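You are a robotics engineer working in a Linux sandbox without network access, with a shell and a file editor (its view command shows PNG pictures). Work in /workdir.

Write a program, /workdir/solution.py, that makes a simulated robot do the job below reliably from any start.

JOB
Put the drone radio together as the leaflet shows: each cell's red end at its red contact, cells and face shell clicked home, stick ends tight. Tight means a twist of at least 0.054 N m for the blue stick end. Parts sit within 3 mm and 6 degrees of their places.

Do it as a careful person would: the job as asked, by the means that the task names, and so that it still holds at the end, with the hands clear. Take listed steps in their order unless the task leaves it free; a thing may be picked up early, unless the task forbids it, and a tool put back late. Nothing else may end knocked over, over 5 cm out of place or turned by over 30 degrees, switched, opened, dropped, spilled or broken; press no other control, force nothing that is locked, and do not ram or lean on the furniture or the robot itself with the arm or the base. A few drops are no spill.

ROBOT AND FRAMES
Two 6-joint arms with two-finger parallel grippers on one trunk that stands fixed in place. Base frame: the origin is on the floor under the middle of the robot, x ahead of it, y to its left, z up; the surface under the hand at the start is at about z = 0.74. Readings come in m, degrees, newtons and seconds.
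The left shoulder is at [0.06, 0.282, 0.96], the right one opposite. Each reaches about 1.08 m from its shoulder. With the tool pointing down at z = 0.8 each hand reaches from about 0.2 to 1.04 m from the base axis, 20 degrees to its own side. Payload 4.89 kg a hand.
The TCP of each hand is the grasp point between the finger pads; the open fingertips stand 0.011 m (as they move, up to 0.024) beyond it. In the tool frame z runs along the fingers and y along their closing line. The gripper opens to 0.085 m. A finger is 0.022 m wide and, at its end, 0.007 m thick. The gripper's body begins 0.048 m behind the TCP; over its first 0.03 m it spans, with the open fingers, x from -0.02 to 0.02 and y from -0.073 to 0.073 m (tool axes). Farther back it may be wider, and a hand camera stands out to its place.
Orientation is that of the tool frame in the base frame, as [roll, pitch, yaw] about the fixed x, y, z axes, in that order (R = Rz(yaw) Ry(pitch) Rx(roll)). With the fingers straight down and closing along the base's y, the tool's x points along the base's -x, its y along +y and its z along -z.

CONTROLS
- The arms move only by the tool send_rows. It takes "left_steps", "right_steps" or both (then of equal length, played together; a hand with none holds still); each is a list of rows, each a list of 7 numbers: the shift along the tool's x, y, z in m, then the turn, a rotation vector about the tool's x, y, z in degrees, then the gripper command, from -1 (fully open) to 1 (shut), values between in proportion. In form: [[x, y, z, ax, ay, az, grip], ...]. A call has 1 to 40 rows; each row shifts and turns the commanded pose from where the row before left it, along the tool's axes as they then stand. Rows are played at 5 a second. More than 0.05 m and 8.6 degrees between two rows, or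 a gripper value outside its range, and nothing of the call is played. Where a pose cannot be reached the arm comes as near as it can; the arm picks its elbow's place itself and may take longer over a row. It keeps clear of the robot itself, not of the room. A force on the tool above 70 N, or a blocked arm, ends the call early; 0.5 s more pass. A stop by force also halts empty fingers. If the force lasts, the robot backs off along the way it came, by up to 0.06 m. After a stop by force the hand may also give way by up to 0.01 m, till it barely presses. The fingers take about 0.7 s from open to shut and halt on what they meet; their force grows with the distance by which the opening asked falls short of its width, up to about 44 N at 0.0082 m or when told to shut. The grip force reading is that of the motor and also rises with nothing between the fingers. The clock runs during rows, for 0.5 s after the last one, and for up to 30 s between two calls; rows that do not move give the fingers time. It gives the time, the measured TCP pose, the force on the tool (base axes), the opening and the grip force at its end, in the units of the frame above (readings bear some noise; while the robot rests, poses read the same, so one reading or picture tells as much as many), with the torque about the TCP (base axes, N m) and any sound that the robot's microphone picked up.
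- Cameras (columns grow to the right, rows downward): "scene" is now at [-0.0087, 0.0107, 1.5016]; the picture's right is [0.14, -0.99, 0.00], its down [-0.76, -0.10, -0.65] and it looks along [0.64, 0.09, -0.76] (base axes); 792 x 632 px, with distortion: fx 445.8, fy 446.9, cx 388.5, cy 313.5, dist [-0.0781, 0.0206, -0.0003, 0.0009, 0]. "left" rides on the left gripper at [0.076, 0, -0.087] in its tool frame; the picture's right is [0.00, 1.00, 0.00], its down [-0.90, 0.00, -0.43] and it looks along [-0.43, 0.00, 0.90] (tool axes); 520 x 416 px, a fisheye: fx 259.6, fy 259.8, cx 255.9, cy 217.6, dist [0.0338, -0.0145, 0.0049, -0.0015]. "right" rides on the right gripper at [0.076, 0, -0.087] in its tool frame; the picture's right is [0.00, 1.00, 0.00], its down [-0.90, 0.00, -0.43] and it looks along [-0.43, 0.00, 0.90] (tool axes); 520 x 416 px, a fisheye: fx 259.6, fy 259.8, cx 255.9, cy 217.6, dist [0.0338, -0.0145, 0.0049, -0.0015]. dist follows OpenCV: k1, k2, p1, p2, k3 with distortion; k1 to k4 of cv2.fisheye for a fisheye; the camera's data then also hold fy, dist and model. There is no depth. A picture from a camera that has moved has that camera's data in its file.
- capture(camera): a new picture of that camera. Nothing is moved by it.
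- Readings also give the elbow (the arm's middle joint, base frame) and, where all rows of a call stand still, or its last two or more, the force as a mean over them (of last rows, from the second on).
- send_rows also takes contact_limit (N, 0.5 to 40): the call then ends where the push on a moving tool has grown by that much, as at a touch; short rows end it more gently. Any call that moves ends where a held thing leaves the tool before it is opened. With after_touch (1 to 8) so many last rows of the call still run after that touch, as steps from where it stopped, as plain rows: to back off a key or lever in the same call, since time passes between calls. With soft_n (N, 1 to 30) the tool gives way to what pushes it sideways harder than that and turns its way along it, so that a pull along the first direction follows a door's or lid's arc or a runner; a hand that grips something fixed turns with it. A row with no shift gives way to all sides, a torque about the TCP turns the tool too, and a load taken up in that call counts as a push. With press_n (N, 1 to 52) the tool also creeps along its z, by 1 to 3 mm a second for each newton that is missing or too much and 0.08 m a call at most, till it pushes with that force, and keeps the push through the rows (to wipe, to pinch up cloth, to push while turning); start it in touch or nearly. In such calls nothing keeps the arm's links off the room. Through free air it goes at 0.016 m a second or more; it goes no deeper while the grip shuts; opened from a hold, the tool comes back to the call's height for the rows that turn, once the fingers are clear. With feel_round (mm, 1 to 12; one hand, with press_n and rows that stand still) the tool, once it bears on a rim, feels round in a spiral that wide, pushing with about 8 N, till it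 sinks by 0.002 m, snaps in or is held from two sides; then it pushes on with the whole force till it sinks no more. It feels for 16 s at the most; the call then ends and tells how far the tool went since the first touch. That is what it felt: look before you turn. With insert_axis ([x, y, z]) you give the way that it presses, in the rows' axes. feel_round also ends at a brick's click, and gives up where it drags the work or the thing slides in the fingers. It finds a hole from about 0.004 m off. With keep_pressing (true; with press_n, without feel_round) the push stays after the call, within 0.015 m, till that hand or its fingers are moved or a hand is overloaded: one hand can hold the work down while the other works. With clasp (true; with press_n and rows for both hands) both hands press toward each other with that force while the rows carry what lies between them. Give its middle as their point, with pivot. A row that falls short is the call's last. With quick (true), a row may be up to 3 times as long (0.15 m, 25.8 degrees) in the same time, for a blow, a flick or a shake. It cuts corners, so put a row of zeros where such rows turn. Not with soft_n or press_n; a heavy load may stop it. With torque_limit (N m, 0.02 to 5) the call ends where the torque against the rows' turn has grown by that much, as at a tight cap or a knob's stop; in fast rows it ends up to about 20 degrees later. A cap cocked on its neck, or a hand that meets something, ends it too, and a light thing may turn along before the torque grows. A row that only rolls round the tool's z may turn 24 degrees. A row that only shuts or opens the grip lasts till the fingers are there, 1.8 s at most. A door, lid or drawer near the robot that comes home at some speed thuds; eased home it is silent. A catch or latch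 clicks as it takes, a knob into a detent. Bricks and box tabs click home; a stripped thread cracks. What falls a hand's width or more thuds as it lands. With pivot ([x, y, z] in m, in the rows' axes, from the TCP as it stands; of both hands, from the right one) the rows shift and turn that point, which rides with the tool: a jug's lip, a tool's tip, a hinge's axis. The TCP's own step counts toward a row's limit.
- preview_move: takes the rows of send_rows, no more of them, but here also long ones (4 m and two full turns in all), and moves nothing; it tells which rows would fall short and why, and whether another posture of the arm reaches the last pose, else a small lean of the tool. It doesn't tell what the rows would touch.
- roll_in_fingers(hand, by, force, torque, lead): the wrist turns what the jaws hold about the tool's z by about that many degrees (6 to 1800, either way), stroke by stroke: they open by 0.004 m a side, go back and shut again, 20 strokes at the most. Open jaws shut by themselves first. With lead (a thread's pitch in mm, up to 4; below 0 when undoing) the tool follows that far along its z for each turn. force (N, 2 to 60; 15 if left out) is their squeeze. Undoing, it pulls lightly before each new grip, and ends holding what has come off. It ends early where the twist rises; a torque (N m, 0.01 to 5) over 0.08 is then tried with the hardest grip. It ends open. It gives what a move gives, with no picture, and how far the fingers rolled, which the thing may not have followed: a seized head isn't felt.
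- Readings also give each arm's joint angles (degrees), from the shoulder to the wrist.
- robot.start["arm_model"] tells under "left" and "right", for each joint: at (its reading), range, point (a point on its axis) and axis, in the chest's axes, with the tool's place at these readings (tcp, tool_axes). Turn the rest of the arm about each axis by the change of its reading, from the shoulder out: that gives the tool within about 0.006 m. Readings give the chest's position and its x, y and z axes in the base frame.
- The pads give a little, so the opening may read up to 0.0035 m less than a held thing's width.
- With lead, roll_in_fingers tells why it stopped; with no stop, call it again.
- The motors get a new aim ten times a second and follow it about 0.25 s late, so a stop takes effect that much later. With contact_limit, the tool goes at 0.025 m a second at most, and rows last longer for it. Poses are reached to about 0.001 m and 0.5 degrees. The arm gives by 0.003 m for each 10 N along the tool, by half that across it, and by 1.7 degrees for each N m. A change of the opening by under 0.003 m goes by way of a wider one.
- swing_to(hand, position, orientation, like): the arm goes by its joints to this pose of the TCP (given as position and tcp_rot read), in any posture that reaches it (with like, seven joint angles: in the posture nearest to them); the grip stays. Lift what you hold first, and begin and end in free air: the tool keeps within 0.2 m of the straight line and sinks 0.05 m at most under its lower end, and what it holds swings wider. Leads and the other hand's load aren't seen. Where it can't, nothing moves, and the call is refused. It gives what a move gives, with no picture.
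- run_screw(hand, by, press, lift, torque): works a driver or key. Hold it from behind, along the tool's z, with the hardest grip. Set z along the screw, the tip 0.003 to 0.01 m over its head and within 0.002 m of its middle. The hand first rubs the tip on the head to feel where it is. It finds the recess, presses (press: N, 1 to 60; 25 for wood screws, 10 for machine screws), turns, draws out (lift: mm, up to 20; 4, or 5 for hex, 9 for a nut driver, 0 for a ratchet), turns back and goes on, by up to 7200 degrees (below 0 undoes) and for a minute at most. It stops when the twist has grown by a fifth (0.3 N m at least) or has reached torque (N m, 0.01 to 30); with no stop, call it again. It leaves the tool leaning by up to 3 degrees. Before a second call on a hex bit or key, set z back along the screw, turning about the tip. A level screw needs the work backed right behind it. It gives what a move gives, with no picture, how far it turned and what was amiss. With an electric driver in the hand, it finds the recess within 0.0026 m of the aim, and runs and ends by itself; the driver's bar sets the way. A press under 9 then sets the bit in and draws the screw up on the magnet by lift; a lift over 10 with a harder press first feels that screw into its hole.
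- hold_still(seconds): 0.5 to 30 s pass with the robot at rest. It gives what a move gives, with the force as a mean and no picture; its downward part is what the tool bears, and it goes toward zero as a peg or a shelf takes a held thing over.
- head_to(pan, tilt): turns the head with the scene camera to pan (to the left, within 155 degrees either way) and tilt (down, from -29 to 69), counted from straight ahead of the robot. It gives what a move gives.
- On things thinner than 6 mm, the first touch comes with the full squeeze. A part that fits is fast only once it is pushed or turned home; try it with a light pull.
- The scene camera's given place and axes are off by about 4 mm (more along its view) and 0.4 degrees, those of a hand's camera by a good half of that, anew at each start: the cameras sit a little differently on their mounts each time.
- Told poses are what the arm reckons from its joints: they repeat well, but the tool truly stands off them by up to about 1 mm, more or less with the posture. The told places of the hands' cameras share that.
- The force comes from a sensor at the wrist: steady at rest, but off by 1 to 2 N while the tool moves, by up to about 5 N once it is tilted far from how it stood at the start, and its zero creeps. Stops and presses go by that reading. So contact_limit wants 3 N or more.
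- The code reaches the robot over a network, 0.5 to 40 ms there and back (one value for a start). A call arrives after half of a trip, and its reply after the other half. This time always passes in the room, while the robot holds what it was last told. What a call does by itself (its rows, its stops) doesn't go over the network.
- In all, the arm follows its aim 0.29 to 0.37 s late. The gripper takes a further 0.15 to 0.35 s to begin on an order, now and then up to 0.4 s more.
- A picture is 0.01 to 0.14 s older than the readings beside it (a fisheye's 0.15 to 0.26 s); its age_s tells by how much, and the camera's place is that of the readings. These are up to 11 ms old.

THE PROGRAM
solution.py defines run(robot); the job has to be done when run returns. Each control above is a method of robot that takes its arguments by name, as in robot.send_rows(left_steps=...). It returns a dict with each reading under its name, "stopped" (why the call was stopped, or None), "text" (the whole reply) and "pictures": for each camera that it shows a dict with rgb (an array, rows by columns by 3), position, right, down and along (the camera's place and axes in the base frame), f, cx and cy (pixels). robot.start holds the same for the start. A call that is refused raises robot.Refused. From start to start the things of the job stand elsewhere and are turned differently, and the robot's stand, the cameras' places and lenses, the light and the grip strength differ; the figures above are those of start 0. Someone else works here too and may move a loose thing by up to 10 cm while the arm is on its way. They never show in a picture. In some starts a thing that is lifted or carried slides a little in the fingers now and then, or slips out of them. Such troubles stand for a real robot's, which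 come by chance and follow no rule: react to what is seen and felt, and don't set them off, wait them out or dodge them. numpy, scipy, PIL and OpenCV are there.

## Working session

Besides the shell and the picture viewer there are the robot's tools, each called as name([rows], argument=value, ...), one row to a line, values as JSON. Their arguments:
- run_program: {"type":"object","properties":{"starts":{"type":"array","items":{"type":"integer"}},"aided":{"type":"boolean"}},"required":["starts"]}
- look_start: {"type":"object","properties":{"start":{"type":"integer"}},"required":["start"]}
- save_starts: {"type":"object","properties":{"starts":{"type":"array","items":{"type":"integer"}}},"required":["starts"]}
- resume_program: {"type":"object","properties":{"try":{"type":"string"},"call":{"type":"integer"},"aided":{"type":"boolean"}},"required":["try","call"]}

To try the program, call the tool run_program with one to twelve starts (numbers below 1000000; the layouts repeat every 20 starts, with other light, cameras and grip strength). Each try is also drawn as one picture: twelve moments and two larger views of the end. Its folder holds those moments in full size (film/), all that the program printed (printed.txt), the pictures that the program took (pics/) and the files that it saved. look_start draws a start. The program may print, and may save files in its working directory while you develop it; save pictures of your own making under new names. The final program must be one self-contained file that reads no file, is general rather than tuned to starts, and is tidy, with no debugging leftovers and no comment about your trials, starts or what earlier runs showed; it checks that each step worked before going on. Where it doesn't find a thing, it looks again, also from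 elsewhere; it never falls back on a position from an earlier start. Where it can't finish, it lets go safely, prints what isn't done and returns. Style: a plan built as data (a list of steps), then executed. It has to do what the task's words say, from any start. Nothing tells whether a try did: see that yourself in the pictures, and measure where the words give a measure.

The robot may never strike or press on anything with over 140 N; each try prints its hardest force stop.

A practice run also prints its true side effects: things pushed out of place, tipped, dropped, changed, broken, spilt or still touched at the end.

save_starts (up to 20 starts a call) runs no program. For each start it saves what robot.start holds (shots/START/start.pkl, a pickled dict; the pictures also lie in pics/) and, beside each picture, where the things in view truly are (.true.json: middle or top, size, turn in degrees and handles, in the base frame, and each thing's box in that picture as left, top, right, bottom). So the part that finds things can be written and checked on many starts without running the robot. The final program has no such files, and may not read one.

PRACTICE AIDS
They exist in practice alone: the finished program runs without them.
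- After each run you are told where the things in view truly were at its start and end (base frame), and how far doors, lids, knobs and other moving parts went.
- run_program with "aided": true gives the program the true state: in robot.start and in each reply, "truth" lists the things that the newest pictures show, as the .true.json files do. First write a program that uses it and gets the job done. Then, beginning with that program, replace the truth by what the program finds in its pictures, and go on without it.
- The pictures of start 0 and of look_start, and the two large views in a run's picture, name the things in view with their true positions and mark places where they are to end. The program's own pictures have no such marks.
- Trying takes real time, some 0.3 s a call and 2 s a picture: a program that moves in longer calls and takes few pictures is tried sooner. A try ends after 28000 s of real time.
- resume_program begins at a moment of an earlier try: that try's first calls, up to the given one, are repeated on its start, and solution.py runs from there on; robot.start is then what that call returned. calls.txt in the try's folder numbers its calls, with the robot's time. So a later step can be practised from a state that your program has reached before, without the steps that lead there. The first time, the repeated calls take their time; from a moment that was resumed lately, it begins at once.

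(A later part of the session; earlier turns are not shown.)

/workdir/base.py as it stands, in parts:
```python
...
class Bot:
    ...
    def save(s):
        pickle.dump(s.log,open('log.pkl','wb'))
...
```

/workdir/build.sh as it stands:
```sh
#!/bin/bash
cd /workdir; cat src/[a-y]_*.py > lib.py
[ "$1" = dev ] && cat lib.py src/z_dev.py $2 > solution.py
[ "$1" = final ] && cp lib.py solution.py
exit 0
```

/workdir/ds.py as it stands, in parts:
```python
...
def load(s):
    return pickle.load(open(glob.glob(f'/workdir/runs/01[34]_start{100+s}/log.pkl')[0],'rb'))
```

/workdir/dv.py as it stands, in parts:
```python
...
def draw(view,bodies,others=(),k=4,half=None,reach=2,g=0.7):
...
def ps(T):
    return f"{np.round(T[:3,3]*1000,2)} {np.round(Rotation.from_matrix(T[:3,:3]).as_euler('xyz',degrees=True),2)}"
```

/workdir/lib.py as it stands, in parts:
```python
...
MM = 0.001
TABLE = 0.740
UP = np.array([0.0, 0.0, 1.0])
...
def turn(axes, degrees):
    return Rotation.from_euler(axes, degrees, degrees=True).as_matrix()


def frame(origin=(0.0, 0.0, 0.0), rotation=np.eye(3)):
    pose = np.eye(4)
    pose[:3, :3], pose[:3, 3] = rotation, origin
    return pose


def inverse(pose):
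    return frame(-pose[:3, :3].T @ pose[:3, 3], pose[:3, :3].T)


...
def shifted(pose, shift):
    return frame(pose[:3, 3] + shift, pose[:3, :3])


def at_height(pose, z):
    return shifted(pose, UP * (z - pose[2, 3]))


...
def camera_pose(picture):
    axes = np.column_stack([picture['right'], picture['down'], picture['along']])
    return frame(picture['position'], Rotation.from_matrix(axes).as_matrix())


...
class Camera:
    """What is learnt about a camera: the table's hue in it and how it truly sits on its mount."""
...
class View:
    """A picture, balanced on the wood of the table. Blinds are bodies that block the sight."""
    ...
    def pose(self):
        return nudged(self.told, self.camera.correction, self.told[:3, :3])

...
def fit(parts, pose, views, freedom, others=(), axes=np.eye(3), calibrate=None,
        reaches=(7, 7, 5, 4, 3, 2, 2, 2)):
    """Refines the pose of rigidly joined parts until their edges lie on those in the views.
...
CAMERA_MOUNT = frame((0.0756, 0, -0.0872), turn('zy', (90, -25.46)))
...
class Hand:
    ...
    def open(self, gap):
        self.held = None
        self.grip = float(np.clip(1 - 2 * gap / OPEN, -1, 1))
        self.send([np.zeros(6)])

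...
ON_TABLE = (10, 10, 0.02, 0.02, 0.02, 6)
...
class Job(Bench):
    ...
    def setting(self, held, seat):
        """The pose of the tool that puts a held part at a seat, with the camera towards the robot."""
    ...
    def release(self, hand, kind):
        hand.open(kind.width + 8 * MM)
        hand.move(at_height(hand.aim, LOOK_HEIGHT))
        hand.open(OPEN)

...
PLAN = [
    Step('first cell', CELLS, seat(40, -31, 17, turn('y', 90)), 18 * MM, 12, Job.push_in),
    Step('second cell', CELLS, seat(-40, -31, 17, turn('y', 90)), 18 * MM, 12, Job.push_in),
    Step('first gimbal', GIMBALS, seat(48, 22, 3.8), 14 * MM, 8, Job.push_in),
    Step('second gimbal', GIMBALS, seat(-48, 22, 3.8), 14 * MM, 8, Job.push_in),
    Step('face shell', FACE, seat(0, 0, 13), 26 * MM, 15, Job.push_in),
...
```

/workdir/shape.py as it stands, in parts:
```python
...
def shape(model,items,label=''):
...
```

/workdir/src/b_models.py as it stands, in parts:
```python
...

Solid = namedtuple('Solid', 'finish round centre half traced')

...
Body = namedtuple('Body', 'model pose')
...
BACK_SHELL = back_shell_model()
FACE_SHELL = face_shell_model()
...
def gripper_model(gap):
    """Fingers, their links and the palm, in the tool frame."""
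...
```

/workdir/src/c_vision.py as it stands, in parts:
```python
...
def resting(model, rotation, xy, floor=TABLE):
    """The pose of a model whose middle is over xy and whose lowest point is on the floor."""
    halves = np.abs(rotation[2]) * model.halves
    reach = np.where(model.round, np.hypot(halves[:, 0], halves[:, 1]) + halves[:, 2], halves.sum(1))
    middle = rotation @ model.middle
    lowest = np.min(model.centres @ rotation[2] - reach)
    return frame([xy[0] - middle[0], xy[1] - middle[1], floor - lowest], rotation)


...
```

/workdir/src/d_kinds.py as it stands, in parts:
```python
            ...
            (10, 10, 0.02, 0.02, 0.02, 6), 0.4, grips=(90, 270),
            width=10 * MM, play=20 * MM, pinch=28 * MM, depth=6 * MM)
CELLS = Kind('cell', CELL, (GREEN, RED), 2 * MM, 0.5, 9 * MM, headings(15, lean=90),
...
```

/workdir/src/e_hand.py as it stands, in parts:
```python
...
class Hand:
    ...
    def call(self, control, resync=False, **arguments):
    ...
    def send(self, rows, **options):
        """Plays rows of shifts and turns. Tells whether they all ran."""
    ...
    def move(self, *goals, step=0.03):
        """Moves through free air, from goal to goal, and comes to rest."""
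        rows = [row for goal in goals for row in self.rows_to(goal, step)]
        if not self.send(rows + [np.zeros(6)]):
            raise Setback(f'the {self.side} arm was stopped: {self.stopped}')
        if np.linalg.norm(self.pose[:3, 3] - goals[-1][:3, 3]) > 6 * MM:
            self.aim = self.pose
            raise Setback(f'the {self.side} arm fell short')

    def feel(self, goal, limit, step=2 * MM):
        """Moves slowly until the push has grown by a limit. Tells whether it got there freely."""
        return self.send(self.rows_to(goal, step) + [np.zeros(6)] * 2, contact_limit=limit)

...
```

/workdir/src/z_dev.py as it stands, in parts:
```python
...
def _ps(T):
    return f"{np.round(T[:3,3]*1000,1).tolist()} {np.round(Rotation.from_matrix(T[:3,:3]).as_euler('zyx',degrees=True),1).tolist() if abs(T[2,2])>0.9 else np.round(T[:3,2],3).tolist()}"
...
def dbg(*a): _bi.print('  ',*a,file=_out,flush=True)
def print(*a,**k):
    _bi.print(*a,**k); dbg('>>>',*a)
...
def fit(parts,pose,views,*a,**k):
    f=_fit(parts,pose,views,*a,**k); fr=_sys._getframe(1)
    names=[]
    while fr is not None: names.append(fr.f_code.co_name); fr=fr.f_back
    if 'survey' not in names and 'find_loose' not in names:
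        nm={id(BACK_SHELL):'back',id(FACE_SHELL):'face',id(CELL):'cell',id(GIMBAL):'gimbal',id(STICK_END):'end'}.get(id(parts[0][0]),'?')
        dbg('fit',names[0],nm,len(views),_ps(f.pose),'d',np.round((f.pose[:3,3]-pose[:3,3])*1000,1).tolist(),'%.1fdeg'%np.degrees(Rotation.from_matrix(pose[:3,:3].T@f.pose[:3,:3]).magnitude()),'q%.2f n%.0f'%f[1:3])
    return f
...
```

```bash
cd /workdir && grep -v '^   T' runs/015_start121/out.txt | sed -n '28,200p' | cut -c1-190 | grep -v 'move<travel<go\|capture' | head -90
```

```text
   fit rate cell 1 [436.9, 73.6, 748.5] [-0.982, -0.169, -0.082] d [0.1, -1.6, -0.2] 7.0deg q0.92 n59
   fit rate cell 1 [381.9, 63.0, 751.8] [0.964, 0.247, 0.102] d [-2.4, -0.2, 3.1] 5.9deg q0.67 n31
   fit rate cell 1 [413.0, 93.6, 741.2] [-0.113, -0.945, 0.308] d [-3.9, -1.4, -7.5] 19.7deg q0.65 n40
   fit rate cell 1 [401.4, 93.4, 751.9] [0.072, -0.939, 0.335] d [-1.5, -3.6, 3.2] 22.2deg q0.57 n33
   fit rate cell 1 [407.9, 44.3, 752.6] [-0.117, 0.977, 0.177] d [5.0, -0.9, 3.9] 24.0deg q0.53 n31
   fit rate cell 1 [468.9, 75.1, 744.9] [0.998, 0.048, 0.033] d [-10.7, -2.1, -3.8] 3.3deg q0.07 n4
   fit rate cell 2 [435.7, 73.4, 749.8] [-0.983, -0.168, -0.068] d [-1.2, -0.2, 1.2] 0.8deg q0.91 n115
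#31 t64 open<pick<perform [1] l p[430.3,71.6,830.8] r[179.6,4.5,-170.7] F[-0.21,-0.32,-0.09] Tz0.02 g31.6/0 
#32 t65 move<pick<perform [2] l p[431.2,73.1,811.3] r[-179.8,4.1,-170.1] F[0.4,-0.2,-0.2] Tz0.0 g31.6/0 
#33 t68 feel<pick<perform [11,4] l p[434.4,73.8,767.0] r[-179.8,4.1,-170.2] F[0.24,-0.79,0.2] Tz0.02 g31.6/0 
#34 t70 open<shut<pick [1] l p[434.4,73.9,767.1] r[-179.8,4.1,-170.1] F[0.13,-0.8,0.21] Tz0.02 g17.5/31 
   fit weigh_up cell 1 [573.0, 64.7, 816.4] [-0.041, -0.999, 0.0] d [-0.2, -0.8, 1.6] 0.2deg q0.80 n52
   fit measure_radio back 1 [606.1, 103.8, 740.0] [-93.0, 0.0, 0.0] d [-0.1, 0.9, 0.0] 0.2deg q0.89 n182
#37 t75 move<bring<perform [3] l p[573.0,66.5,791.2] r[-179.9,0.3,-92.9] F[-0.5,-0.4,-0.3] Tz0.0 g17.5/32 
   fit weigh_up cell 1 [572.9, 65.4, 775.6] [-0.049, -0.999, 0.004] d [-0.1, -0.2, 0.2] 0.2deg q0.83 n53
   fit measure_radio back 1 [606.1, 103.3, 740.0] [-93.0, 0.0, 0.0] d [-0.0, -0.5, 0.0] 0.1deg q0.93 n73
#39 t76 move<bring<perform [2] l p[573.6,65.5,787.9] r[-179.9,0.3,-93.4] F[0.0,0.4,-0.4] Tz0.02 g17.5/32 
#40 t79 feel<push_in<perform [13,12] l p[573.6,65.2,772.8] r[-179.9,0.3,-93.4] F[0.7,-1.1,0.5] Tz-0.01 g17.5/31 heard: snap | stopped in row 12 (left hand): TOUCH
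#41 t81 open<release<push_in [1] l p[573.6,65.3,772.8] r[-179.9,0.3,-93.4] F[0.21,-0.62,0.11] Tz0.02 g26.4/0 
#42 t82 move<release<push_in [4] l p[573.6,65.4,845.0] r[-179.8,0.3,-93.4] F[-0.3,-0.7,-0.4] Tz-0.01 g26.4/0 
#43 t84 open<release<push_in [1] l p[573.6,65.4,845.0] r[-179.9,0.3,-93.4] F[-0.19,-0.31,-0.24] Tz0.0 g85.2/0 
   fit measure_radio back 2 [607.0, 103.2, 740.0] [-92.8, 0.0, 0.0] d [0.9, -0.1, 0.0] 0.2deg q0.89 n552
   fit rate cell 2 [573.9, 65.1, 756.7] [-0.05, -0.999, -0.002] d [-0.2, 0.4, -0.3] 0.1deg q1.00 n56
   >>> first cell 0.95 [ 0.3 -0.2 -0.3]
   fit measure_radio back 2 [607.0, 103.3, 740.0] [-92.9, 0.0, -0.0] d [0.0, 0.1, 0.0] 0.1deg q0.92 n608
#48 t89 open<pick<perform [1] l p[605.6,103.4,844.8] r[179.9,0.3,179.9] F[0.01,-0.75,-0.42] Tz0.02 g85.2/0 
   fit rate cell 1 [419.4, 190.6, 748.1] [0.045, 0.998, -0.04] d [0.0, -0.7, -0.6] 3.4deg q1.00 n56
   fit rate cell 1 [410.4, 242.1, 746.4] [0.158, -0.987, 0.022] d [-3.0, -1.7, -2.3] 6.0deg q0.41 n18
   fit rate cell 1 [449.2, 218.7, 746.5] [-0.981, -0.068, -0.183] d [5.9, -6.4, -2.2] 15.2deg q0.57 n37
   fit rate cell 1 [393.3, 232.6, 750.8] [0.838, -0.544, 0.045] d [1.9, -0.5, 2.1] 4.0deg q0.20 n11
   fit rate cell 1 [394.5, 177.6, 747.1] [-0.911, 0.411, 0.016] d [-2.8, -1.6, -1.6] 5.8deg q0.21 n13
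   fit rate cell 2 [418.9, 190.7, 748.5] [0.03, 1.0, 0.003] d [-0.5, 0.1, 0.4] 2.6deg q0.95 n114
#53 t98 open<pick<perform [1] l p[418.9,193.9,830.1] r[-179.9,2.4,87.4] F[-0.56,-0.55,0.05] Tz0.01 g32.0/0 
#54 t99 move<pick<perform [2] l p[418.8,190.7,810.5] r[179.9,-0.4,88.4] F[-0.6,-0.9,0.0] Tz0.03 g32.0/0 
#55 t102 feel<pick<perform [12,4] l p[419.4,190.5,765.6] r[179.9,-0.4,88.4] F[0.07,-0.44,-0.22] Tz0.03 g32.0/0 
#56 t104 open<shut<pick [1] l p[419.4,190.5,765.6] r[179.9,-0.4,88.4] F[0.1,-0.37,-0.18] Tz0.02 g17.9/32 
   fit weigh_up cell 1 [577.6, 144.0, 815.0] [-0.05, -0.999, 0.004] d [-0.3, -0.7, 0.5] 0.3deg q0.91 n59
   fit measure_radio back 1 [606.9, 103.0, 740.0] [-93.0, 0.0, -0.0] d [-0.1, -0.2, -0.0] 0.0deg q0.99 n427
#59 t112 move<bring<perform [3] l p[578.7,145.3,791.6] r[-179.8,0.1,-92.9] F[-0.3,0.0,-0.1] Tz0.01 g17.9/32 
   fit weigh_up cell 1 [578.2, 144.2, 775.2] [-0.05, -0.999, -0.0] d [-0.0, -0.0, 0.1] 0.0deg q0.98 n64
   fit measure_radio back 1 [606.3, 102.9, 740.0] [-93.0, 0.0, 0.0] d [-0.6, -0.2, -0.0] 0.0deg q0.95 n309
#61 t113 move<bring<perform [2] l p[577.6,145.5,789.3] r[-179.8,0.1,-92.9] F[0.0,-0.4,-1.0] Tz0.0 g17.5/32 
#62 t116 feel<push_in<perform [14,12] l p[578.3,145.6,773.3] r[-179.8,-0.1,-92.9] F[-0.2,0.3,0.6] Tz0.01 g17.5/31 heard: snap | stopped in row 13 (left hand): TOUCH
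#63 t117 open<release<push_in [1] l p[578.2,145.6,773.3] r[-179.8,-0.1,-92.9] F[-0.33,0.04,0.0] Tz0.02 g26.4/0 
#64 t119 move<release<push_in [4] l p[577.8,145.9,845.4] r[-179.8,-0.1,-92.9] F[0.0,-0.2,-0.9] Tz0.02 g26.4/0 
#65 t121 open<release<push_in [1] l p[577.8,145.8,845.5] r[-179.8,-0.1,-92.9] F[-0.02,-0.29,-0.94] Tz0.02 g85.2/0 
   fit measure_radio back 2 [607.0, 103.4, 740.0] [-93.1, 0.0, -0.0] d [0.7, 0.5, -0.0] 0.0deg q0.89 n588
   fit rate cell 2 [577.8, 145.1, 756.4] [-0.052, -0.998, 0.017] d [-0.3, 0.2, -0.6] 1.0deg q1.00 n74
   >>> second cell 0.99 [ 0.6 -0.3 -0.1]
   fit measure_radio back 2 [607.0, 103.4, 740.0] [-93.1, 0.0, -0.0] d [-0.0, 0.0, -0.0] 0.0deg q0.92 n664
#70 t127 open<pick<perform [1] l p[606.0,103.2,844.8] r[179.7,-0.1,179.7] F[-0.87,-0.26,-0.65] Tz0.03 g85.2/0 
   fit rate gimbal 1 [581.0, -25.5, 739.4] [-3.0, -0.0, -0.0] d [-0.1, 0.0, 0.0] 3.0deg q0.94 n165
   fit rate gimbal 2 [580.6, -25.5, 739.4] [-3.0, -0.0, -0.0] d [-0.4, -0.0, 0.0] 0.0deg q0.92 n334
#75 t132 open<pick<perform [1] l p[581.2,-25.1,836.5] r[-180.0,0.1,176.9] F[-0.78,-0.51,-0.5] Tz0.01 g54.3/0 
#76 t134 move<pick<perform [2] l p[580.0,-25.1,817.0] r[-180.0,0.1,176.9] F[0.3,0.1,0.5] Tz0.02 g54.0/0 
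#77 t136 feel<pick<perform [11,4] l p[580.0,-24.5,772.5] r[-180.0,0.1,176.9] F[-0.08,-0.09,0.12] Tz0.02 g54.0/0 
#78 t138 open<shut<pick [1] l p[580.1,-24.6,772.5] r[179.7,0.0,177.2] F[-0.15,0.2,-0.08] Tz0.01 g40.0/32 
   fit weigh_up gimbal 1 [624.6, 55.1, 807.4] [-2.6, -0.4, 0.1] d [-1.1, 0.3, 1.1] 0.7deg q0.87 n124
   fit measure_radio back 1 [606.5, 103.5, 740.0] [-93.0, 0.0, -0.0] d [-0.5, 0.1, -0.0] 0.1deg q0.85 n359
#81 t143 move<bring<perform [3] l p[626.5,53.9,789.2] r[179.7,-0.3,176.9] F[0.1,-0.6,-0.2] Tz0.02 g40.0/32 
   fit weigh_up gimbal 1 [625.7, 54.2, 757.2] [-2.8, -0.1, -0.1] d [-0.2, 0.1, 0.1] 0.2deg q0.75 n107
   fit measure_radio back 1 [605.9, 103.5, 740.0] [-93.0, 0.0, -0.0] d [-0.6, -0.0, -0.0] 0.0deg q0.83 n310
#83 t144 move<bring<perform [2] l p[626.5,54.3,788.0] r[179.7,-0.4,176.9] F[-0.7,-0.5,-0.6] Tz0.02 g40.0/32 
#84 t147 feel<push_in<perform [12,8] l p[627.0,54.1,776.4] r[179.7,-0.1,176.9] F[-0.2,-0.1,1.0] Tz0.02 g40.0/31 stopped in row 11 (left hand): TOUCH
#85 t148 open<release<push_in [1] l p[627.0,54.1,776.4] r[179.7,-0.1,176.9] F[-0.11,0.09,0.16] Tz0.02 g48.0/0 
#86 t150 move<release<push_in [4] l p[626.4,54.3,845.0] r[179.7,-0.1,176.9] F[-0.6,-0.5,-0.7] Tz0.0 g48.0/0 
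#87 t151 open<release<push_in [1] l p[626.4,54.3,845.1] r[179.7,-0.1,176.9] F[-0.57,-0.68,-0.66] Tz0.0 g84.8/0 
   fit measure_radio back 2 [607.4, 103.4, 740.0] [-93.1, 0.0, -0.0] d [1.5, -0.1, 0.0] 0.1deg q0.86 n617
   fit rate gimbal 2 [626.1, 54.3, 745.9] [-93.1, -0.0, 0.2] d [-0.7, -0.0, 2.1] 0.2deg q1.00 n244
   >>> first gimbal 0.89 [ 0.1 -0.7  2.1]
   fit measure_radio back 2 [607.6, 103.3, 740.0] [-93.1, 0.0, -0.0] d [0.2, -0.1, 0.0] 0.0deg q0.82 n786
#92 t155 open<pick<perform [1] l p[605.4,104.0,844.6] r[179.7,-0.1,-179.7] F[-0.9,-0.6,-0.45] Tz0.01 g84.8/0 
   fit rate gimbal 1 [452.8, -11.9, 739.4] [36.5, -0.0, 0.0] d [-0.3, 0.3, 0.0] 6.5deg q0.92 n169
   fit rate gimbal 2 [452.3, -11.9, 739.4] [36.2, -0.0, 0.0] d [-0.4, 0.0, 0.0] 0.2deg q0.96 n351
#97 t162 open<pick<perform [1] l p[453.3,-11.4,837.4] r[-180.0,-0.1,-143.4] F[-0.19,-0.47,0.06] Tz0.03 g54.0/0 
#98 t163 move<pick<perform [2] l p[451.9,-12.1,817.2] r[179.5,0.1,-143.9] F[-1.1,0.2,-0.3] Tz0.01 g54.0/0 
#99 t166 feel<pick<perform [11,4] l p[451.7,-11.6,772.3] r[179.5,0.1,-143.9] F[-0.7,-0.35,-0.48] Tz0.03 g54.0/0 
#100 t167 open<shut<pick [1] l p[451.7,-11.6,772.4] r[179.5,0.1,-143.9] F[-0.9,-0.14,-0.25] Tz0.02 g40.0/32 
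   fit weigh_up gimbal 1 [631.4, 149.9, 807.2] [-3.1, -0.2, 0.0] d [-0.6, 0.3, 1.4] 0.5deg q0.89 n125
   fit measure_radio back 1 [607.0, 103.3, 740.0] [-93.1, 0.0, -0.0] d [-0.7, -0.1, 0.0] 0.0deg q0.76 n424
#103 t173 move<bring<perform [3] l p[632.0,149.4,789.2] r[179.3,-0.2,176.7] F[-0.2,0.6,-0.4] Tz0.03 g40.0/32 
   fit weigh_up gimbal 1 [631.5, 149.6, 757.8] [-3.0, -0.3, 0.0] d [0.0, 0.0, -0.0] 0.1deg q0.75 n105
   fit measure_radio back 1 [606.4, 103.3, 740.0] [-93.0, 0.0, -0.0] d [-0.6, 0.0, 0.0] 0.0deg q0.67 n302
#105 t174 move<bring<perform [2] l p[632.0,150.4,787.4] r[179.4,-0.6,176.7] F[0.1,0.0,-0.2] Tz0.03 g40.0/32 
#106 t177 feel<push_in<perform [12,8] l p[631.9,149.9,776.5] r[179.5,-0.3,176.8] F[-0.1,-0.4,0.8] Tz0.04 g40.0/31 stopped in row 10 (left hand): TOUCH
#107 t179 open<release<push_in [1] l p[631.9,149.9,776.5] r[179.5,-0.3,176.8] F[-0.31,-0.15,-0.33] Tz0.03 g48.0/0 
#108 t180 move<release<push_in [4] l p[631.8,149.8,844.8] r[179.5,-0.3,176.7] F[-0.4,-0.2,-0.3] Tz0.0 g48.0/0 
#109 t182 open<release<push_in [1] l p[631.8,149.8,844.9] r[179.5,-0.3,176.7] F[-0.55,-0.14,-0.5] Tz0.01 g84.8/0 
   fit measure_radio back 2 [607.4, 103.4, 740.0] [-93.0, 0.0, -0.0] d [1.0, 0.1, 0.0] 0.0deg q0.81 n778
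   fit rate gimbal 2 [631.3, 150.1, 745.2] [-93.0, -0.2, 0.0] d [-0.6, -0.1, 1.5] 0.3deg q1.00 n237
```

```bash
cd /workdir && grep -v '^   T' runs/015_start121/out.txt | cut -c1-190 | grep -v 'capture' | awk '/second gimbal/{f=1} f' | head -14;  grep -v '^   T' runs/015_start121/out.txt | cut -c1-190 | grep -v 'capture' | sed -n 10,16p; tail -1 runs/015_start121/out.txt
cat > lg.py <<'E'
from dv import *
import glob
def loadrun(n):
    d=glob.glob(f'/workdir/runs/{n}*')[-1]
    st,L=pickle.load(open(d+'/log.pkl','rb')); gap={'left':0.085,'right':0.085}; P={}
    for i,(name,k,r) in enumerate(L,1):
        for h in gap: gap[h]=r.get(h+'_finger_gap',gap[h])
        if name=='capture':
            p=dict(r['pictures'][k['camera']]); p['rgb']=cv2.imdecode(np.frombuffer(p['rgb'],np.uint8),1); P[i]=(p,gap.get(k['camera']),k['camera'],r.get('truth'))
    return L,P
def vw(e,cam):
    p,gap,side=e[:3]; v=View(p,cam,[Body(gripper_model(gap),camera_pose(p)@inverse(CAMERA_MOUNT))]); v.tool=camera_pose(p)@inverse(CAMERA_MOUNT); return v
def sheet(ims,name,cols=2):
    from PIL import Image
    h=max(i.shape[0] for i in ims); w=max(i.shape[1] for i in ims); rows=-(-len(ims)//cols); S=np.zeros((rows*h,cols*w,3),np.uint8)
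    for k,i in enumerate(ims): S[k//cols*h:k//cols*h+i.shape[0],k%cols*w:k%cols*w+i.shape[1]]=i
    Image.fromarray(S).save('/workdir/v/'+name+'.png')
E
cat > /tmp/a.py <<'E'
import sys; sys.path.insert(0,'/workdir')
from lg import *
L,P=loadrun('015'); ids=sorted(P); print(ids)
cam=Camera(); V={i:vw(P[i],cam) for i in ids}
I=np.eye(4); R=frame((0.6065,0.1035,TABLE),turn('z',-93))
C=[V[i] for i in ids[8:12]]
f=fit([(BACK_SHELL,I)],R,C,ON_TABLE,calibrate=cam,reaches=(9,9,7,5,4,3,2,2,2)); print(ps(f.pose),f.quality,cam.correction[:3]*1000,np.degrees(cam.correction[3:]))
for v in C:
    g=fit([(BACK_SHELL,I)],f.pose,[v],ON_TABLE); print(ps(v.tool),'|',ps(g.pose),round(g.quality,2))
    g=fit([(BACK_SHELL,I)],f.pose,[v],(5,5,5,3,3,3)); print('      free',ps(g.pose),round(g.quality,2))
E
python3 /tmp/a.py
```

```text
   >>> second gimbal 0.89 [ 0.1 -0.6  1.5]
   fit measure_radio back 2 [607.5, 103.5, 740.0] [-93.1, 0.0, -0.1] d [0.1, 0.0, 0.0] 0.0deg q0.86 n1013
#114 t187 open<pick<perform [1] l p[606.3,103.3,844.5] r[180.0,-0.1,-179.9] F[-0.59,-0.53,-0.62] Tz0.01 g84.8/0 
#115 t190 move<travel<go [10] l p[550.1,362.2,845.3] r[180.0,-0.1,-179.9] F[-0.54,0.25,-0.21] Tz0.02 g84.8/0 
   fit rate face 1 [590.7, 362.7, 739.5] [148.4, -0.0, 0.0] d [0.2, 0.6, 0.0] 1.6deg q0.95 n318
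   fit rate face 1 [571.5, 330.9, 739.5] [-32.0, -0.0, 0.0] d [1.9, 4.8, 0.0] 2.0deg q0.27 n85
   fit rate face 1 [626.7, 370.1, 739.5] [-122.1, 0.0, 0.0] d [3.1, -1.0, -0.0] 2.1deg q0.31 n105
   fit rate face 1 [663.0, 318.7, 739.5] [149.1, 0.0, 0.0] d [-8.6, -4.4, 0.0] 10.9deg q0.33 n87
   fit rate face 1 [584.5, 396.5, 739.5] [57.9, 0.0, -0.0] d [2.9, 1.4, -0.0] 2.1deg q0.23 n72
   fit rate face 1 [579.9, 295.4, 739.5] [-122.0, -0.0, 0.0] d [7.3, -0.7, 0.0] 8.0deg q0.17 n65
#117 t195 move<travel<go [19] l p[591.5,362.1,850.6] r[-179.7,-0.2,58.4] F[-0.81,-0.48,-0.45] Tz0.0 g84.8/0 
   fit rate face 2 [590.0, 362.6, 739.5] [148.1, -0.0, 0.0] d [-0.7, -0.0, 0.0] 0.3deg q1.00 n661
#119 t197 open<pick<perform [1] l p[591.5,362.1,850.6] r[-179.7,-0.2,58.4] F[-0.82,-0.42,-0.33] Tz0.01 g30.0/0 
#120 t198 move<pick<perform [2] l p[589.2,363.0,830.5] r[179.8,-0.1,58.0] F[0.4,0.2,-0.7] Tz0.02 g30.0/0 
#18 t26 move<travel<go [12] l p[564.8,101.1,875.6] r[-180.0,-0.3,-180.0] F[-0.1,0.08,-0.51] Tz0.01 g85.2/0 
#20 t29 move<travel<go [14] l p[605.5,101.5,855.1] r[179.9,-0.2,99.8] F[-0.48,0.0,-0.19] Tz0.0 g85.2/0 
#22 t35 move<travel<go [24] l p[605.4,100.4,855.1] r[179.8,0.2,-99.9] F[-0.06,-0.41,-0.52] Tz0.0 g85.2/0 
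#24 t38 move<travel<go [12] l p[604.6,100.5,855.0] r[-179.9,0.1,-179.8] F[-0.3,-1.2,-0.5] Tz-0.01 g85.2/0 
#26 t58 open<pick<perform [1] l p[604.7,100.5,855.0] r[-179.9,0.2,-179.8] F[-0.38,-0.53,-0.52] Tz0.0 g85.2/0 
#27 t60 move<travel<go [9] l p[397.1,72.0,844.0] r[-179.9,0.2,-179.8] F[-0.51,-0.13,-0.82] Tz0.02 g85.2/0 
   fit rate cell 1 [436.9, 73.6, 748.5] [-0.982, -0.169, -0.082] d [0.1, -1.6, -0.2] 7.0deg q0.92 n59
   real time 176 cpu 33
[3, 5, 7, 9, 11, 13, 15, 17, 19, 21, 23, 25, 28, 30, 36, 38, 45, 47, 50, 52, 58, 60, 67, 69, 72, 74, 80, 82, 89, 91, 94, 96, 102, 104, 111, 113, 116, 118, 125, 127, 134, 136]
[606.16 102.83 740.  ] [ -0.     0.   -92.82] 0.9312165656528791 [ 2.73 -0.04 -0.92] [-0.27 -0.22 -0.24]
[564.63 100.73 875.28] [-179.91   -0.24  179.97] | [606.13 102.84 740.  ] [ -0.    0.  -92.9] 0.93
      free [606.34 102.84 739.86] [ -0.44  -0.13 -92.98] 0.94
[605.66 101.02 855.33] [179.91  -0.13  99.79] | [606.09 102.7  740.  ] [ -0.     0.   -92.88] 0.87
      free [606.08 102.76 740.  ] [  0.4    0.19 -92.86] 0.87
[605.56 100.14 855.21] [179.84   0.16 -99.95] | [606.21 102.76 740.  ] [ -0.     0.   -92.87] 0.99
      free [606.21 102.77 739.94] [  0.07   0.15 -92.87] 0.99
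[604.65 100.36 855.22] [-179.83    0.17 -179.84] | [606.17 102.96 740.  ] [ -0.     0.   -92.58] 0.93
      free [606.19 102.96 739.96] [  0.02   0.   -92.58] 0.93
```

```bash
cd /workdir && grep -v '^   T' runs/015_start121/out.txt | cut -c1-190 | grep  '^#12[12]'; cat > /tmp/a.py <<'E'
import sys; sys.path.insert(0,'/workdir')
from lg import *
L,P=loadrun('015')
sheet([gam(P[i][0]['rgb'],0.8) for i in (82,111,116,118)],'m1')
E
python3 /tmp/a.py
```

```text
#121 t201 feel<pick<perform [11,4] l p[589.7,363.2,785.4] r[179.8,-0.1,58.0] F[-0.41,0.21,-0.33] Tz0.02 g30.0/0 
#122 t203 open<shut<pick [1] l p[589.6,363.1,785.4] r[179.8,-0.1,58.0] F[-0.51,0.02,-0.31] Tz0.03 g12.0/32 
```

View /workdir/v/m1.png

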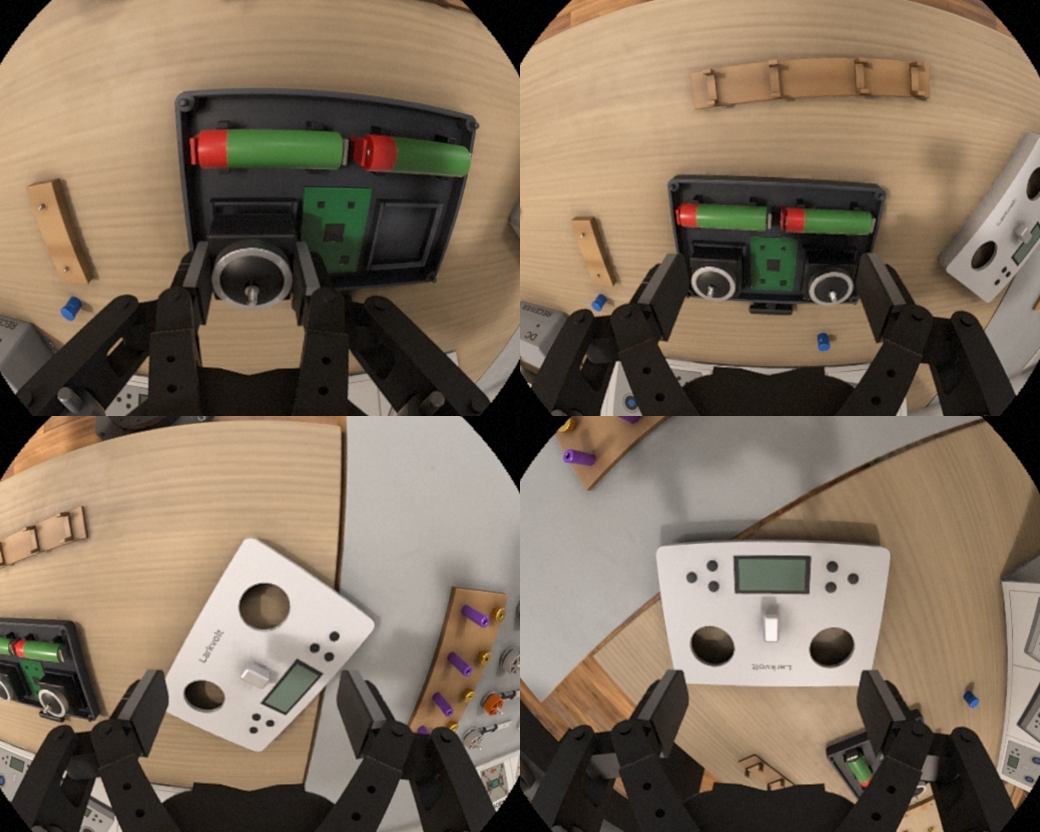

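```bash
cd /workdir && python3 - <<'E'
import re
def sub(f,a,b):
    s=open(f).read(); assert a in s,(f,a); open(f,'w').write(s.replace(a,b))
sub('src/d_kinds.py','width=10 * MM, play=20 * MM','width=12 * MM, play=18 * MM')
sub('src/e_hand.py','if not self.send(rows + [np.zeros(6)]):','if not self.send(rows + [np.zeros(6)] * 4):')
sub('src/c_vision.py','lowest = np.min(model.centres @ rotation[2] - reach)','lowest = np.min(model.centres @ rotation[2] - reach) - SKIN')
sub('src/b_models.py',"Solid = namedtuple","SKIN = 0.5 * MM  # by how much the parts are bigger than they look\n\nSolid = namedtuple")
sub('src/z_dev.py',"'survey' not in names and 'find_loose' not in names","'sightings' not in names and 'spot_radio' not in names")
E
cat > ed.py <<'E'
def sub(f,a,b,n=1):
    f='/workdir/src/'+[x for x in __import__('os').listdir('/workdir/src') if x.startswith(f)][0]
    s=open(f).read(); assert s.count(a)>=1,(f,a); assert n==0 or s.count(a)==n,(f,a,s.count(a)); open(f,'w').write(s.replace(a,b))
def between(f,a,b,new):
    f='/workdir/src/'+[x for x in __import__('os').listdir('/workdir/src') if x.startswith(f)][0]
    s=open(f).read(); i=s.index(a); j=s.index(b,i+1) if b else len(s); open(f,'w').write(s[:i]+new+s[j:])
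E
cat > so.sh <<'E'
#!/bin/bash
# so.sh RUN [awk start pattern] [lines]
f=$(ls -d /workdir/runs/$1* | tail -1)/out.txt
grep -v '^   T' $f | grep -v 'capture\|move<travel<go\|move<park' | awk -v p="${2:-.}" '$0~p{f=1} f' | head -${3:-60} | sed 's/<perform//; s/, /,/g' | cut -c1-${4:-200}
E
cat > /tmp/x1.py <<'E'
def _face(job,hand,step):
    tool=job.setting(hand.held,job.radio@step.seat); dbg('goal',_ps(tool))
    for lim in (4,8,14,20,30,40):
        hand.sounds=''
        hand.feel(at_height(hand.aim,tool[2,3]-0.012),lim)
        if 'snap' in hand.sounds or 'click' in hand.sounds: break
    job.release(hand,step.kind)
def _end(job,hand,step):
    tool=job.setting(hand.held,job.radio@step.seat); dbg('goal',_ps(tool))
    hand.feel(shifted(tool,-UP*0.002),3)
    hand.held=None
    for k in range(6):
        r=hand.call('roll_in_fingers',resync=True,hand=hand.side,by=360,lead=0.7,force=15,torque=0.07)
        if 'twist' in r['text']: break
    job.release(hand,step.kind)
PLAN[4]=PLAN[4]._replace(fasten=_face)
PLAN[5]=PLAN[5]._replace(fasten=_end)
PLAN[6]=PLAN[6]._replace(fasten=_end)
E
./build.sh dev /tmp/x1.py
```

```text
(no output)
```

run_program(starts=[121,122], aided=true)

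```text
start 121: the program ran to its end; ended at 309 s after 168 calls; force stops 0; side effects: none; picture: runs/016_start121/film.png
truly, at the start (base frame, m): radio back shell middle [0.617, 0.103, 0.751], turned -93.0 degrees; stick gimbal middle [0.452, -0.012, 0.762], turned 36.0 degrees; stick gimbal middle [0.58, -0.025, 0.762], turned 177.0 degrees; lithium cell middle [0.419, 0.191, 0.749], turned 88.0 degrees; lithium cell middle [0.435, 0.073, 0.751], turned -170.0 degrees; radio face shell middle [0.59, 0.363, 0.757], turned 148.0 degrees; blue stick end middle [0.735, 0.158, 0.749], turned -25.0 degrees; blue stick end middle [0.689, -0.105, 0.749], turned 179.0 degrees; purple spacer middle [0.638, 0.561, 0.763], turned -90.0 degrees; purple spacer middle [0.588, 0.561, 0.763], turned -90.0 degrees; purple spacer middle [0.688, 0.561, 0.763], turned -90.0 degrees; purple spacer middle [0.538, 0.561, 0.763], turned -90.0 degrees; peg block middle [0.62, -0.085, 0.747], turned -90.0 degrees; peg board middle [0.638, 0.585, 0.747], turned -90.0 degrees; red plug middle [0.57, -0.222, 0.746], turned 180.0 degrees; red antenna middle [0.738, 0.609, 0.777], turned -90.0 degrees
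truly, at the end (base frame, m): radio back shell middle [0.618, 0.102, 0.751], turned -93.0 degrees; stick gimbal middle [0.632, 0.149, 0.766], turned -3.0 degrees; stick gimbal middle [0.626, 0.053, 0.766], turned 177.0 degrees; radio face shell middle [0.608, 0.102, 0.771], turned -93.0 degrees; blue stick end middle [0.735, 0.158, 0.749], turned -25.0 degrees; blue stick end middle [0.689, -0.105, 0.749], turned 179.0 degrees; green plug middle [0.46, -0.23, 0.746], turned 180.0 degrees; blue plug middle [0.515, -0.267, 0.746], turned 180.0 degrees; red plug middle [0.57, -0.222, 0.746], turned 180.0 degrees; yellow plug middle [0.625, -0.28, 0.746], turned 180.0 degrees; peg block middle [0.62, -0.085, 0.747], turned -90.0 degrees; cell rest middle [0.473, 0.135, 0.749], turned -85.0 degrees
first cell 0.92 [1.6 0.4 0.1]
second cell 0.98 [ 0.1 -0.3  0.1]
first gimbal 0.89 [ 0.3 -0.5  1.2]
second gimbal 0.9 [ 0.2 -0.6  1.4]
face shell: the radio is not in sight
face shell: the radio is not in sight
face shell: the radio is not in sight

start 122: the program ran to its end; ended at 326 s after 172 calls; force stops 0; side effects: none; picture: runs/016_start122/film.png
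truly, at the start (base frame, m): radio back shell middle [0.668, 0.097, 0.751], turned -104.0 degrees; stick gimbal middle [0.517, -0.169, 0.762], turned 140.0 degrees; stick gimbal middle [0.54, -0.022, 0.762], turned 74.0 degrees; lithium cell middle [0.495, 0.238, 0.751], turned 177.0 degrees; lithium cell middle [0.478, -0.013, 0.749], turned 87.0 degrees; radio face shell middle [0.631, 0.301, 0.757], turned -2.0 degrees; blue stick end middle [0.607, -0.213, 0.749], turned 62.0 degrees; blue stick end middle [0.782, -0.136, 0.749], turned 36.0 degrees; red plug middle [0.57, -0.222, 0.746], turned 180.0 degrees; blue plug middle [0.515, -0.267, 0.746], turned 180.0 degrees; yellow plug middle [0.625, -0.28, 0.746], turned 180.0 degrees; green plug middle [0.46, -0.23, 0.746], turned 180.0 degrees; radio leaflet middle [0.893, 0.152, 0.873], turned -96.0 degrees; peg block middle [0.62, -0.085, 0.747], turned -90.0 degrees; purple spacer middle [0.688, 0.561, 0.763], turned -90.0 degrees; purple spacer middle [0.638, 0.561, 0.763], turned -90.0 degrees
truly, at the end (base frame, m): radio back shell middle [0.671, 0.099, 0.751], turned -104.0 degrees; stick gimbal middle [0.694, 0.142, 0.766], turned 166.0 degrees; stick gimbal middle [0.67, 0.049, 0.766], turned 76.0 degrees; radio face shell middle [0.662, 0.1, 0.776], turned -104.0 degrees; blue stick end middle [0.607, -0.213, 0.749], turned 62.0 degrees; blue stick end middle [0.782, -0.136, 0.749], turned 36.0 degrees; green plug middle [0.46, -0.23, 0.746], turned 180.0 degrees; blue plug middle [0.515, -0.267, 0.746], turned 180.0 degrees; red plug middle [0.57, -0.222, 0.746], turned 180.0 degrees; yellow plug middle [0.625, -0.28, 0.746], turned 180.0 degrees; peg block middle [0.62, -0.085, 0.747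], turned -90.0 degrees
first cell 0.96 [-0.2 -0.5 -0.3]
second cell 0.91 [ 1.1 -0.3 -0.4]
first gimbal 0.86 [ 0.1 -0.2  1.8]
second gimbal 0.87 [-0.2 -0.7  1.4]
face shell: the radio is not in sight
face shell: the radio is not in sight
face shell: the radio is not in sight
```

```bash
cd /workdir && ./so.sh 016_start121 'second gimbal' 26; ./so.sh 016_start122 'second gimbal' 26 | tail -17; grep 'measure_radio' runs/016_start121/out.txt | cut -c22-110 | head -20
```

```text
back 1 [606.2, 103.0, 740.0] [-93.1, 0.0, -0.0] d [0.1, 0.1, 0.0] 0.0deg q0.88 n176
back 1 [606.0, 102.6, 740.0] [-93.0, 0.0, 0.0] d [-0.2, -0.4, -0.0] 0.1deg q0.92 n69
back 2 [606.6, 103.1, 740.0] [-93.2, 0.0, 0.0] d [0.6, 0.5, -0.0] 0.1deg q0.89 n552
back 2 [606.6, 103.2, 740.0] [-93.2, 0.0, -0.0] d [0.0, 0.1, -0.0] 0.1deg q0.92 n609
back 1 [606.7, 102.7, 740.0] [-93.2, 0.0, 0.0] d [0.1, -0.5, -0.0] 0.0deg q0.99 n422
back 1 [606.4, 102.8, 740.0] [-93.3, 0.0, 0.0] d [-0.3, 0.0, -0.0] 0.1deg q0.95 n310
back 2 [606.8, 102.5, 740.0] [-93.2, 0.0, 0.0] d [0.4, -0.3, -0.0] 0.1deg q0.90 n596
back 2 [606.8, 102.5, 740.0] [-93.2, 0.0, -0.0] d [-0.0, 0.0, -0.0] 0.0deg q0.93 n673
back 1 [606.7, 102.5, 740.0] [-93.2, 0.0, -0.0] d [-0.1, -0.1, -0.0] 0.0deg q0.83 n356
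back 1 [606.5, 103.0, 740.0] [-93.1, 0.0, -0.0] d [-0.2, 0.5, 0.0] 0.1deg q0.88 n325
back 2 [606.7, 102.5, 740.0] [-93.3, 0.0, -0.0] d [0.2, -0.5, -0.0] 0.2deg q0.86 n620
back 2 [606.8, 102.4, 740.0] [-93.4, 0.0, -0.0] d [0.1, -0.1, 0.0] 0.1deg q0.90 n856
back 1 [606.5, 102.5, 740.0] [-93.4, 0.0, -0.0] d [-0.3, 0.1, 0.0] 0.0deg q0.83 n452
back 1 [606.4, 102.6, 740.0] [-93.3, 0.0, -0.0] d [-0.0, 0.1, 0.0] 0.1deg q0.71 n320
back 2 [606.9, 102.3, 740.0] [-93.4, 0.0, -0.0] d [0.5, -0.3, 0.0] 0.1deg q0.86 n819
back 2 [607.0, 102.3, 740.0] [-93.5, -0.0, -0.0] d [0.1, 0.0, 0.0] 0.0deg q0.89 n1059
back 2 [608.1, 101.7, 740.0] [-93.6, -0.0, -0.0] d [1.1, -0.6, 0.0] 0.2deg q0.30 n351bash: ./so.sh: Permission denied
bash: ./so.sh: Permission denied
```

```bash
cd /workdir && chmod +x so.sh; ./so.sh 016_start121 'second gimbal' 22; ./so.sh 016_start122 'second gimbal' 24 | tail -15
```

```text
   >>> second gimbal 0.9 [ 0.2 -0.6  1.4]
   fit measure_radio back 2 [607.0,102.3,740.0] [-93.5,-0.0,-0.0] d [0.1,0.0,0.0] 0.0deg q0.89 n1059
#114 t222 open<pick [1] l p[606.4,102.9,845.1] r[179.9,-0.1,-179.8] F[-0.71,-0.09,-0.89] Tz0.04 g84.8/0 
   fit rate face 2 [589.8,362.7,740.0] [147.9,-0.0,-0.0] d [0.3,0.0,-0.0] 0.0deg q1.00 n661
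#119 t233 open<pick [1] l p[589.3,362.8,850.9] r[-179.8,0.0,57.9] F[-0.43,-0.25,-0.29] Tz0.02 g30.0/0 
#120 t234 move<pick [5] l p[589.3,362.7,831.5] r[179.7,-0.1,57.6] F[-0.17,-0.31,-0.62] Tz0.03 g30.0/0 
#121 t237 feel<pick [11,4] l p[590.0,362.7,786.4] r[179.7,-0.1,57.6] F[0.01,0.14,-0.4] Tz0.02 g30.0/0 
#122 t239 open<shut<pick [1] l p[590.0,362.7,786.5] r[179.7,-0.1,57.6] F[-0.01,0.16,-0.19] Tz0.01 g12.0/32 
   fit weigh_up face 1 [605.6,102.3,806.8] [-94.1,-0.4,-0.3] d [-0.8,0.3,0.2] 0.3deg q0.98 n297
#125 t246 move<bring [5] l p[607.1,102.4,825.6] r[179.6,-0.5,176.4] F[0.24,-0.51,-1.25] Tz0.04 g12.0/32 
   fit weigh_up face 1 [606.5,102.7,779.5] [-93.6,0.1,0.0] d [0.1,0.0,-0.0] 0.1deg q1.00 n301
#127 t248 move<bring [5] l p[607.3,101.8,823.1] r[179.6,-0.5,176.4] F[0.03,-0.55,-1.16] Tz0.03 g12.0/32 
   goal [607.7,101.9,799.3] [-176.5,-0.3,-179.7]
#128 t251 feel<_face [21,4] l p[607.9,101.9,804.8] r[179.6,-0.5,176.4] F[-0.8,-0.3,-1.9] Tz0.02 g12.0/32 stopped in row 12 (left hand): TOUCH
#129 t252 feel<_face [11,8] l p[607.7,102.3,800.3] r[179.7,-0.2,176.4] F[0.0,0.1,0.5] Tz0.03 g12.0/32 heard: snap | stopped in row 6 (left hand): TOUCH
#130 t254 open<release<_face [1] l p[607.7,102.3,800.3] r[179.7,-0.2,176.4] F[-0.05,-0.09,-0.59] Tz0.02 g20.0/0 
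#131 t256 move<release<_face [6] l p[607.7,102.0,845.0] r[179.7,-0.2,176.4] F[-0.62,0.01,-0.42] Tz0.01 g20.0/0 
#132 t258 open<release<_face [1] l p[607.7,102.0,845.0] r[179.7,-0.2,176.4] F[-0.55,0.14,-0.6] Tz0.01 g85.2/0 
   fit measure_radio back 2 [608.1,101.7,740.0] [-93.6,-0.0,-0.0] d [1.1,-0.6,0.0] 0.2deg q0.30 n351
   >>> face shell: the radio is not in sight
   >>> face shell: the radio is not in sight
   >>> face shell: the radio is not in sight
#125 t250 move<bring [5] l p[661.3,100.4,824.1] r[179.7,0.0,165.4] F[0.29,-0.36,-1.39] Tz0.03 g11.9/39 
   fit weigh_up face 1 [660.0,101.4,778.9] [-104.6,-0.2,-0.1] d [0.0,0.0,0.0] 0.1deg q1.00 n284
#127 t252 move<bring [5] l p[661.8,100.4,822.0] r[179.8,-0.3,165.8] F[-0.11,-0.48,-1.47] Tz0.01 g11.9/39 
   goal [661.4,100.7,798.6] [-165.5,-0.2,-179.8]
#128 t255 feel<_face [21,4] l p[661.8,100.4,805.3] r[-180.0,-0.5,165.8] F[0.7,0.0,1.3] Tz0.03 g11.9/39 stopped in row 12 (left hand): TOUCH
#129 t256 feel<_face [12,8] l p[661.7,100.3,805.2] r[179.9,-0.5,165.7] F[1.1,-0.6,1.2] Tz-0.01 g11.9/39 stopped in row 4 (left hand): TOUCH
#130 t258 feel<_face [12,14] l p[661.8,100.5,805.2] r[179.9,-0.5,165.7] F[0.9,-0.7,1.5] Tz-0.03 g11.9/39 stopped in row 6 (left hand): TOUCH
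#131 t260 feel<_face [12,20] l p[661.9,100.4,805.2] r[-180.0,-0.5,165.7] F[0.3,-0.9,1.2] Tz-0.02 g11.9/39 stopped in row 7 (left hand): TOUCH
#132 t262 feel<_face [12,30] l p[662.2,100.4,805.1] r[-180.0,-0.4,165.7] F[0.2,-0.8,0.9] Tz-0.01 g11.9/39 stopped in row 9 (left hand): TOUCH
#133 t265 feel<_face [12,40] l p[662.8,100.4,804.2] r[180.0,0.0,165.7] F[-6.78,1.07,37.59] Tz-0.03 g11.9/39 
#134 t268 open<release<_face [1] l p[663.2,100.3,804.6] r[180.0,0.1,165.7] F[0.05,0.0,0.04] Tz0.03 g20.0/0 
#135 t270 move<release<_face [6] l p[661.6,100.7,844.3] r[179.8,-0.4,165.7] F[0.21,-0.38,-0.51] Tz0.03 g20.0/0 
#136 t271 open<release<_face [1] l p[661.6,100.6,844.3] r[179.8,-0.4,165.7] F[0.69,-0.21,-0.56] Tz0.03 g85.3/0 
   fit measure_radio back 2 [661.3,101.2,740.1] [-104.3,0.0,-0.1] d [1.2,-0.4,0.0] 0.3deg q0.26 n319
   >>> face shell: the radio is not in sight
```

```bash
cd /workdir && cat >> lg.py <<'E'
I=np.eye(4)
def prep(n,guess,first=8):
    L,P=loadrun(n); ids=sorted(P); cam=Camera(); V={i:vw(P[i],cam) for i in ids if P[i][2]=='left'}
    R=frame((guess[0],guess[1],TABLE),turn('z',guess[2])); C=[V[i] for i in ids[first:first+4]]
    f=fit([(BACK_SHELL,I)],R,C,ON_TABLE,calibrate=cam,reaches=(9,9,7,5,4,3,2,2,2))
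    return L,P,V,cam,f.pose
E
cat > /tmp/a.py <<'E'
import sys; sys.path.insert(0,'/workdir')
from lg import *
ims=[]
for n,g in (('016_start121',(0.6065,0.103,-93)),('016_start122',(0.659,0.1,-104))):
    L,P,V,cam,R=prep(n,g); ids=[i for i in V if 132<i<142][:2] if '121' in n else [i for i in V if 136<i<142][:2]
    W=[V[i] for i in ids]; print(ids,ps(R),cam.correction[:3]*1000)
    f=fit([(FACE_SHELL,I)],R@frame((0,0,0.014)),W,(5,5,5,3,3,3)); print(ps(f.pose),f.quality)
    ims+=[draw(W[1],[Body(FACE_SHELL,f.pose)],k=3,half=110,g=0.9)[120:-120]]
    ims+=[draw(V[126],[Body(FACE_SHELL,f.pose@frame((0,0,0.025)))],k=2,half=165,g=0.6)[120:-120]]
sheet(ims,'m1')
E
python3 /tmp/a.py
```

```text
[134, 136] [606.05 102.89 740.  ] [ -0.     0.   -93.13] [ 2.87  0.09 -0.8 ]
[607.32 102.18 754.43] [  0.24  -0.02 -93.51] 1.0
[138, 140] [658.34  99.99 740.  ] [   0.     -0.   -104.01] [ 1.47 -0.13  3.1 ]
[661.42 100.74 759.89] [  -0.38   -0.13 -104.36] 1.0
```

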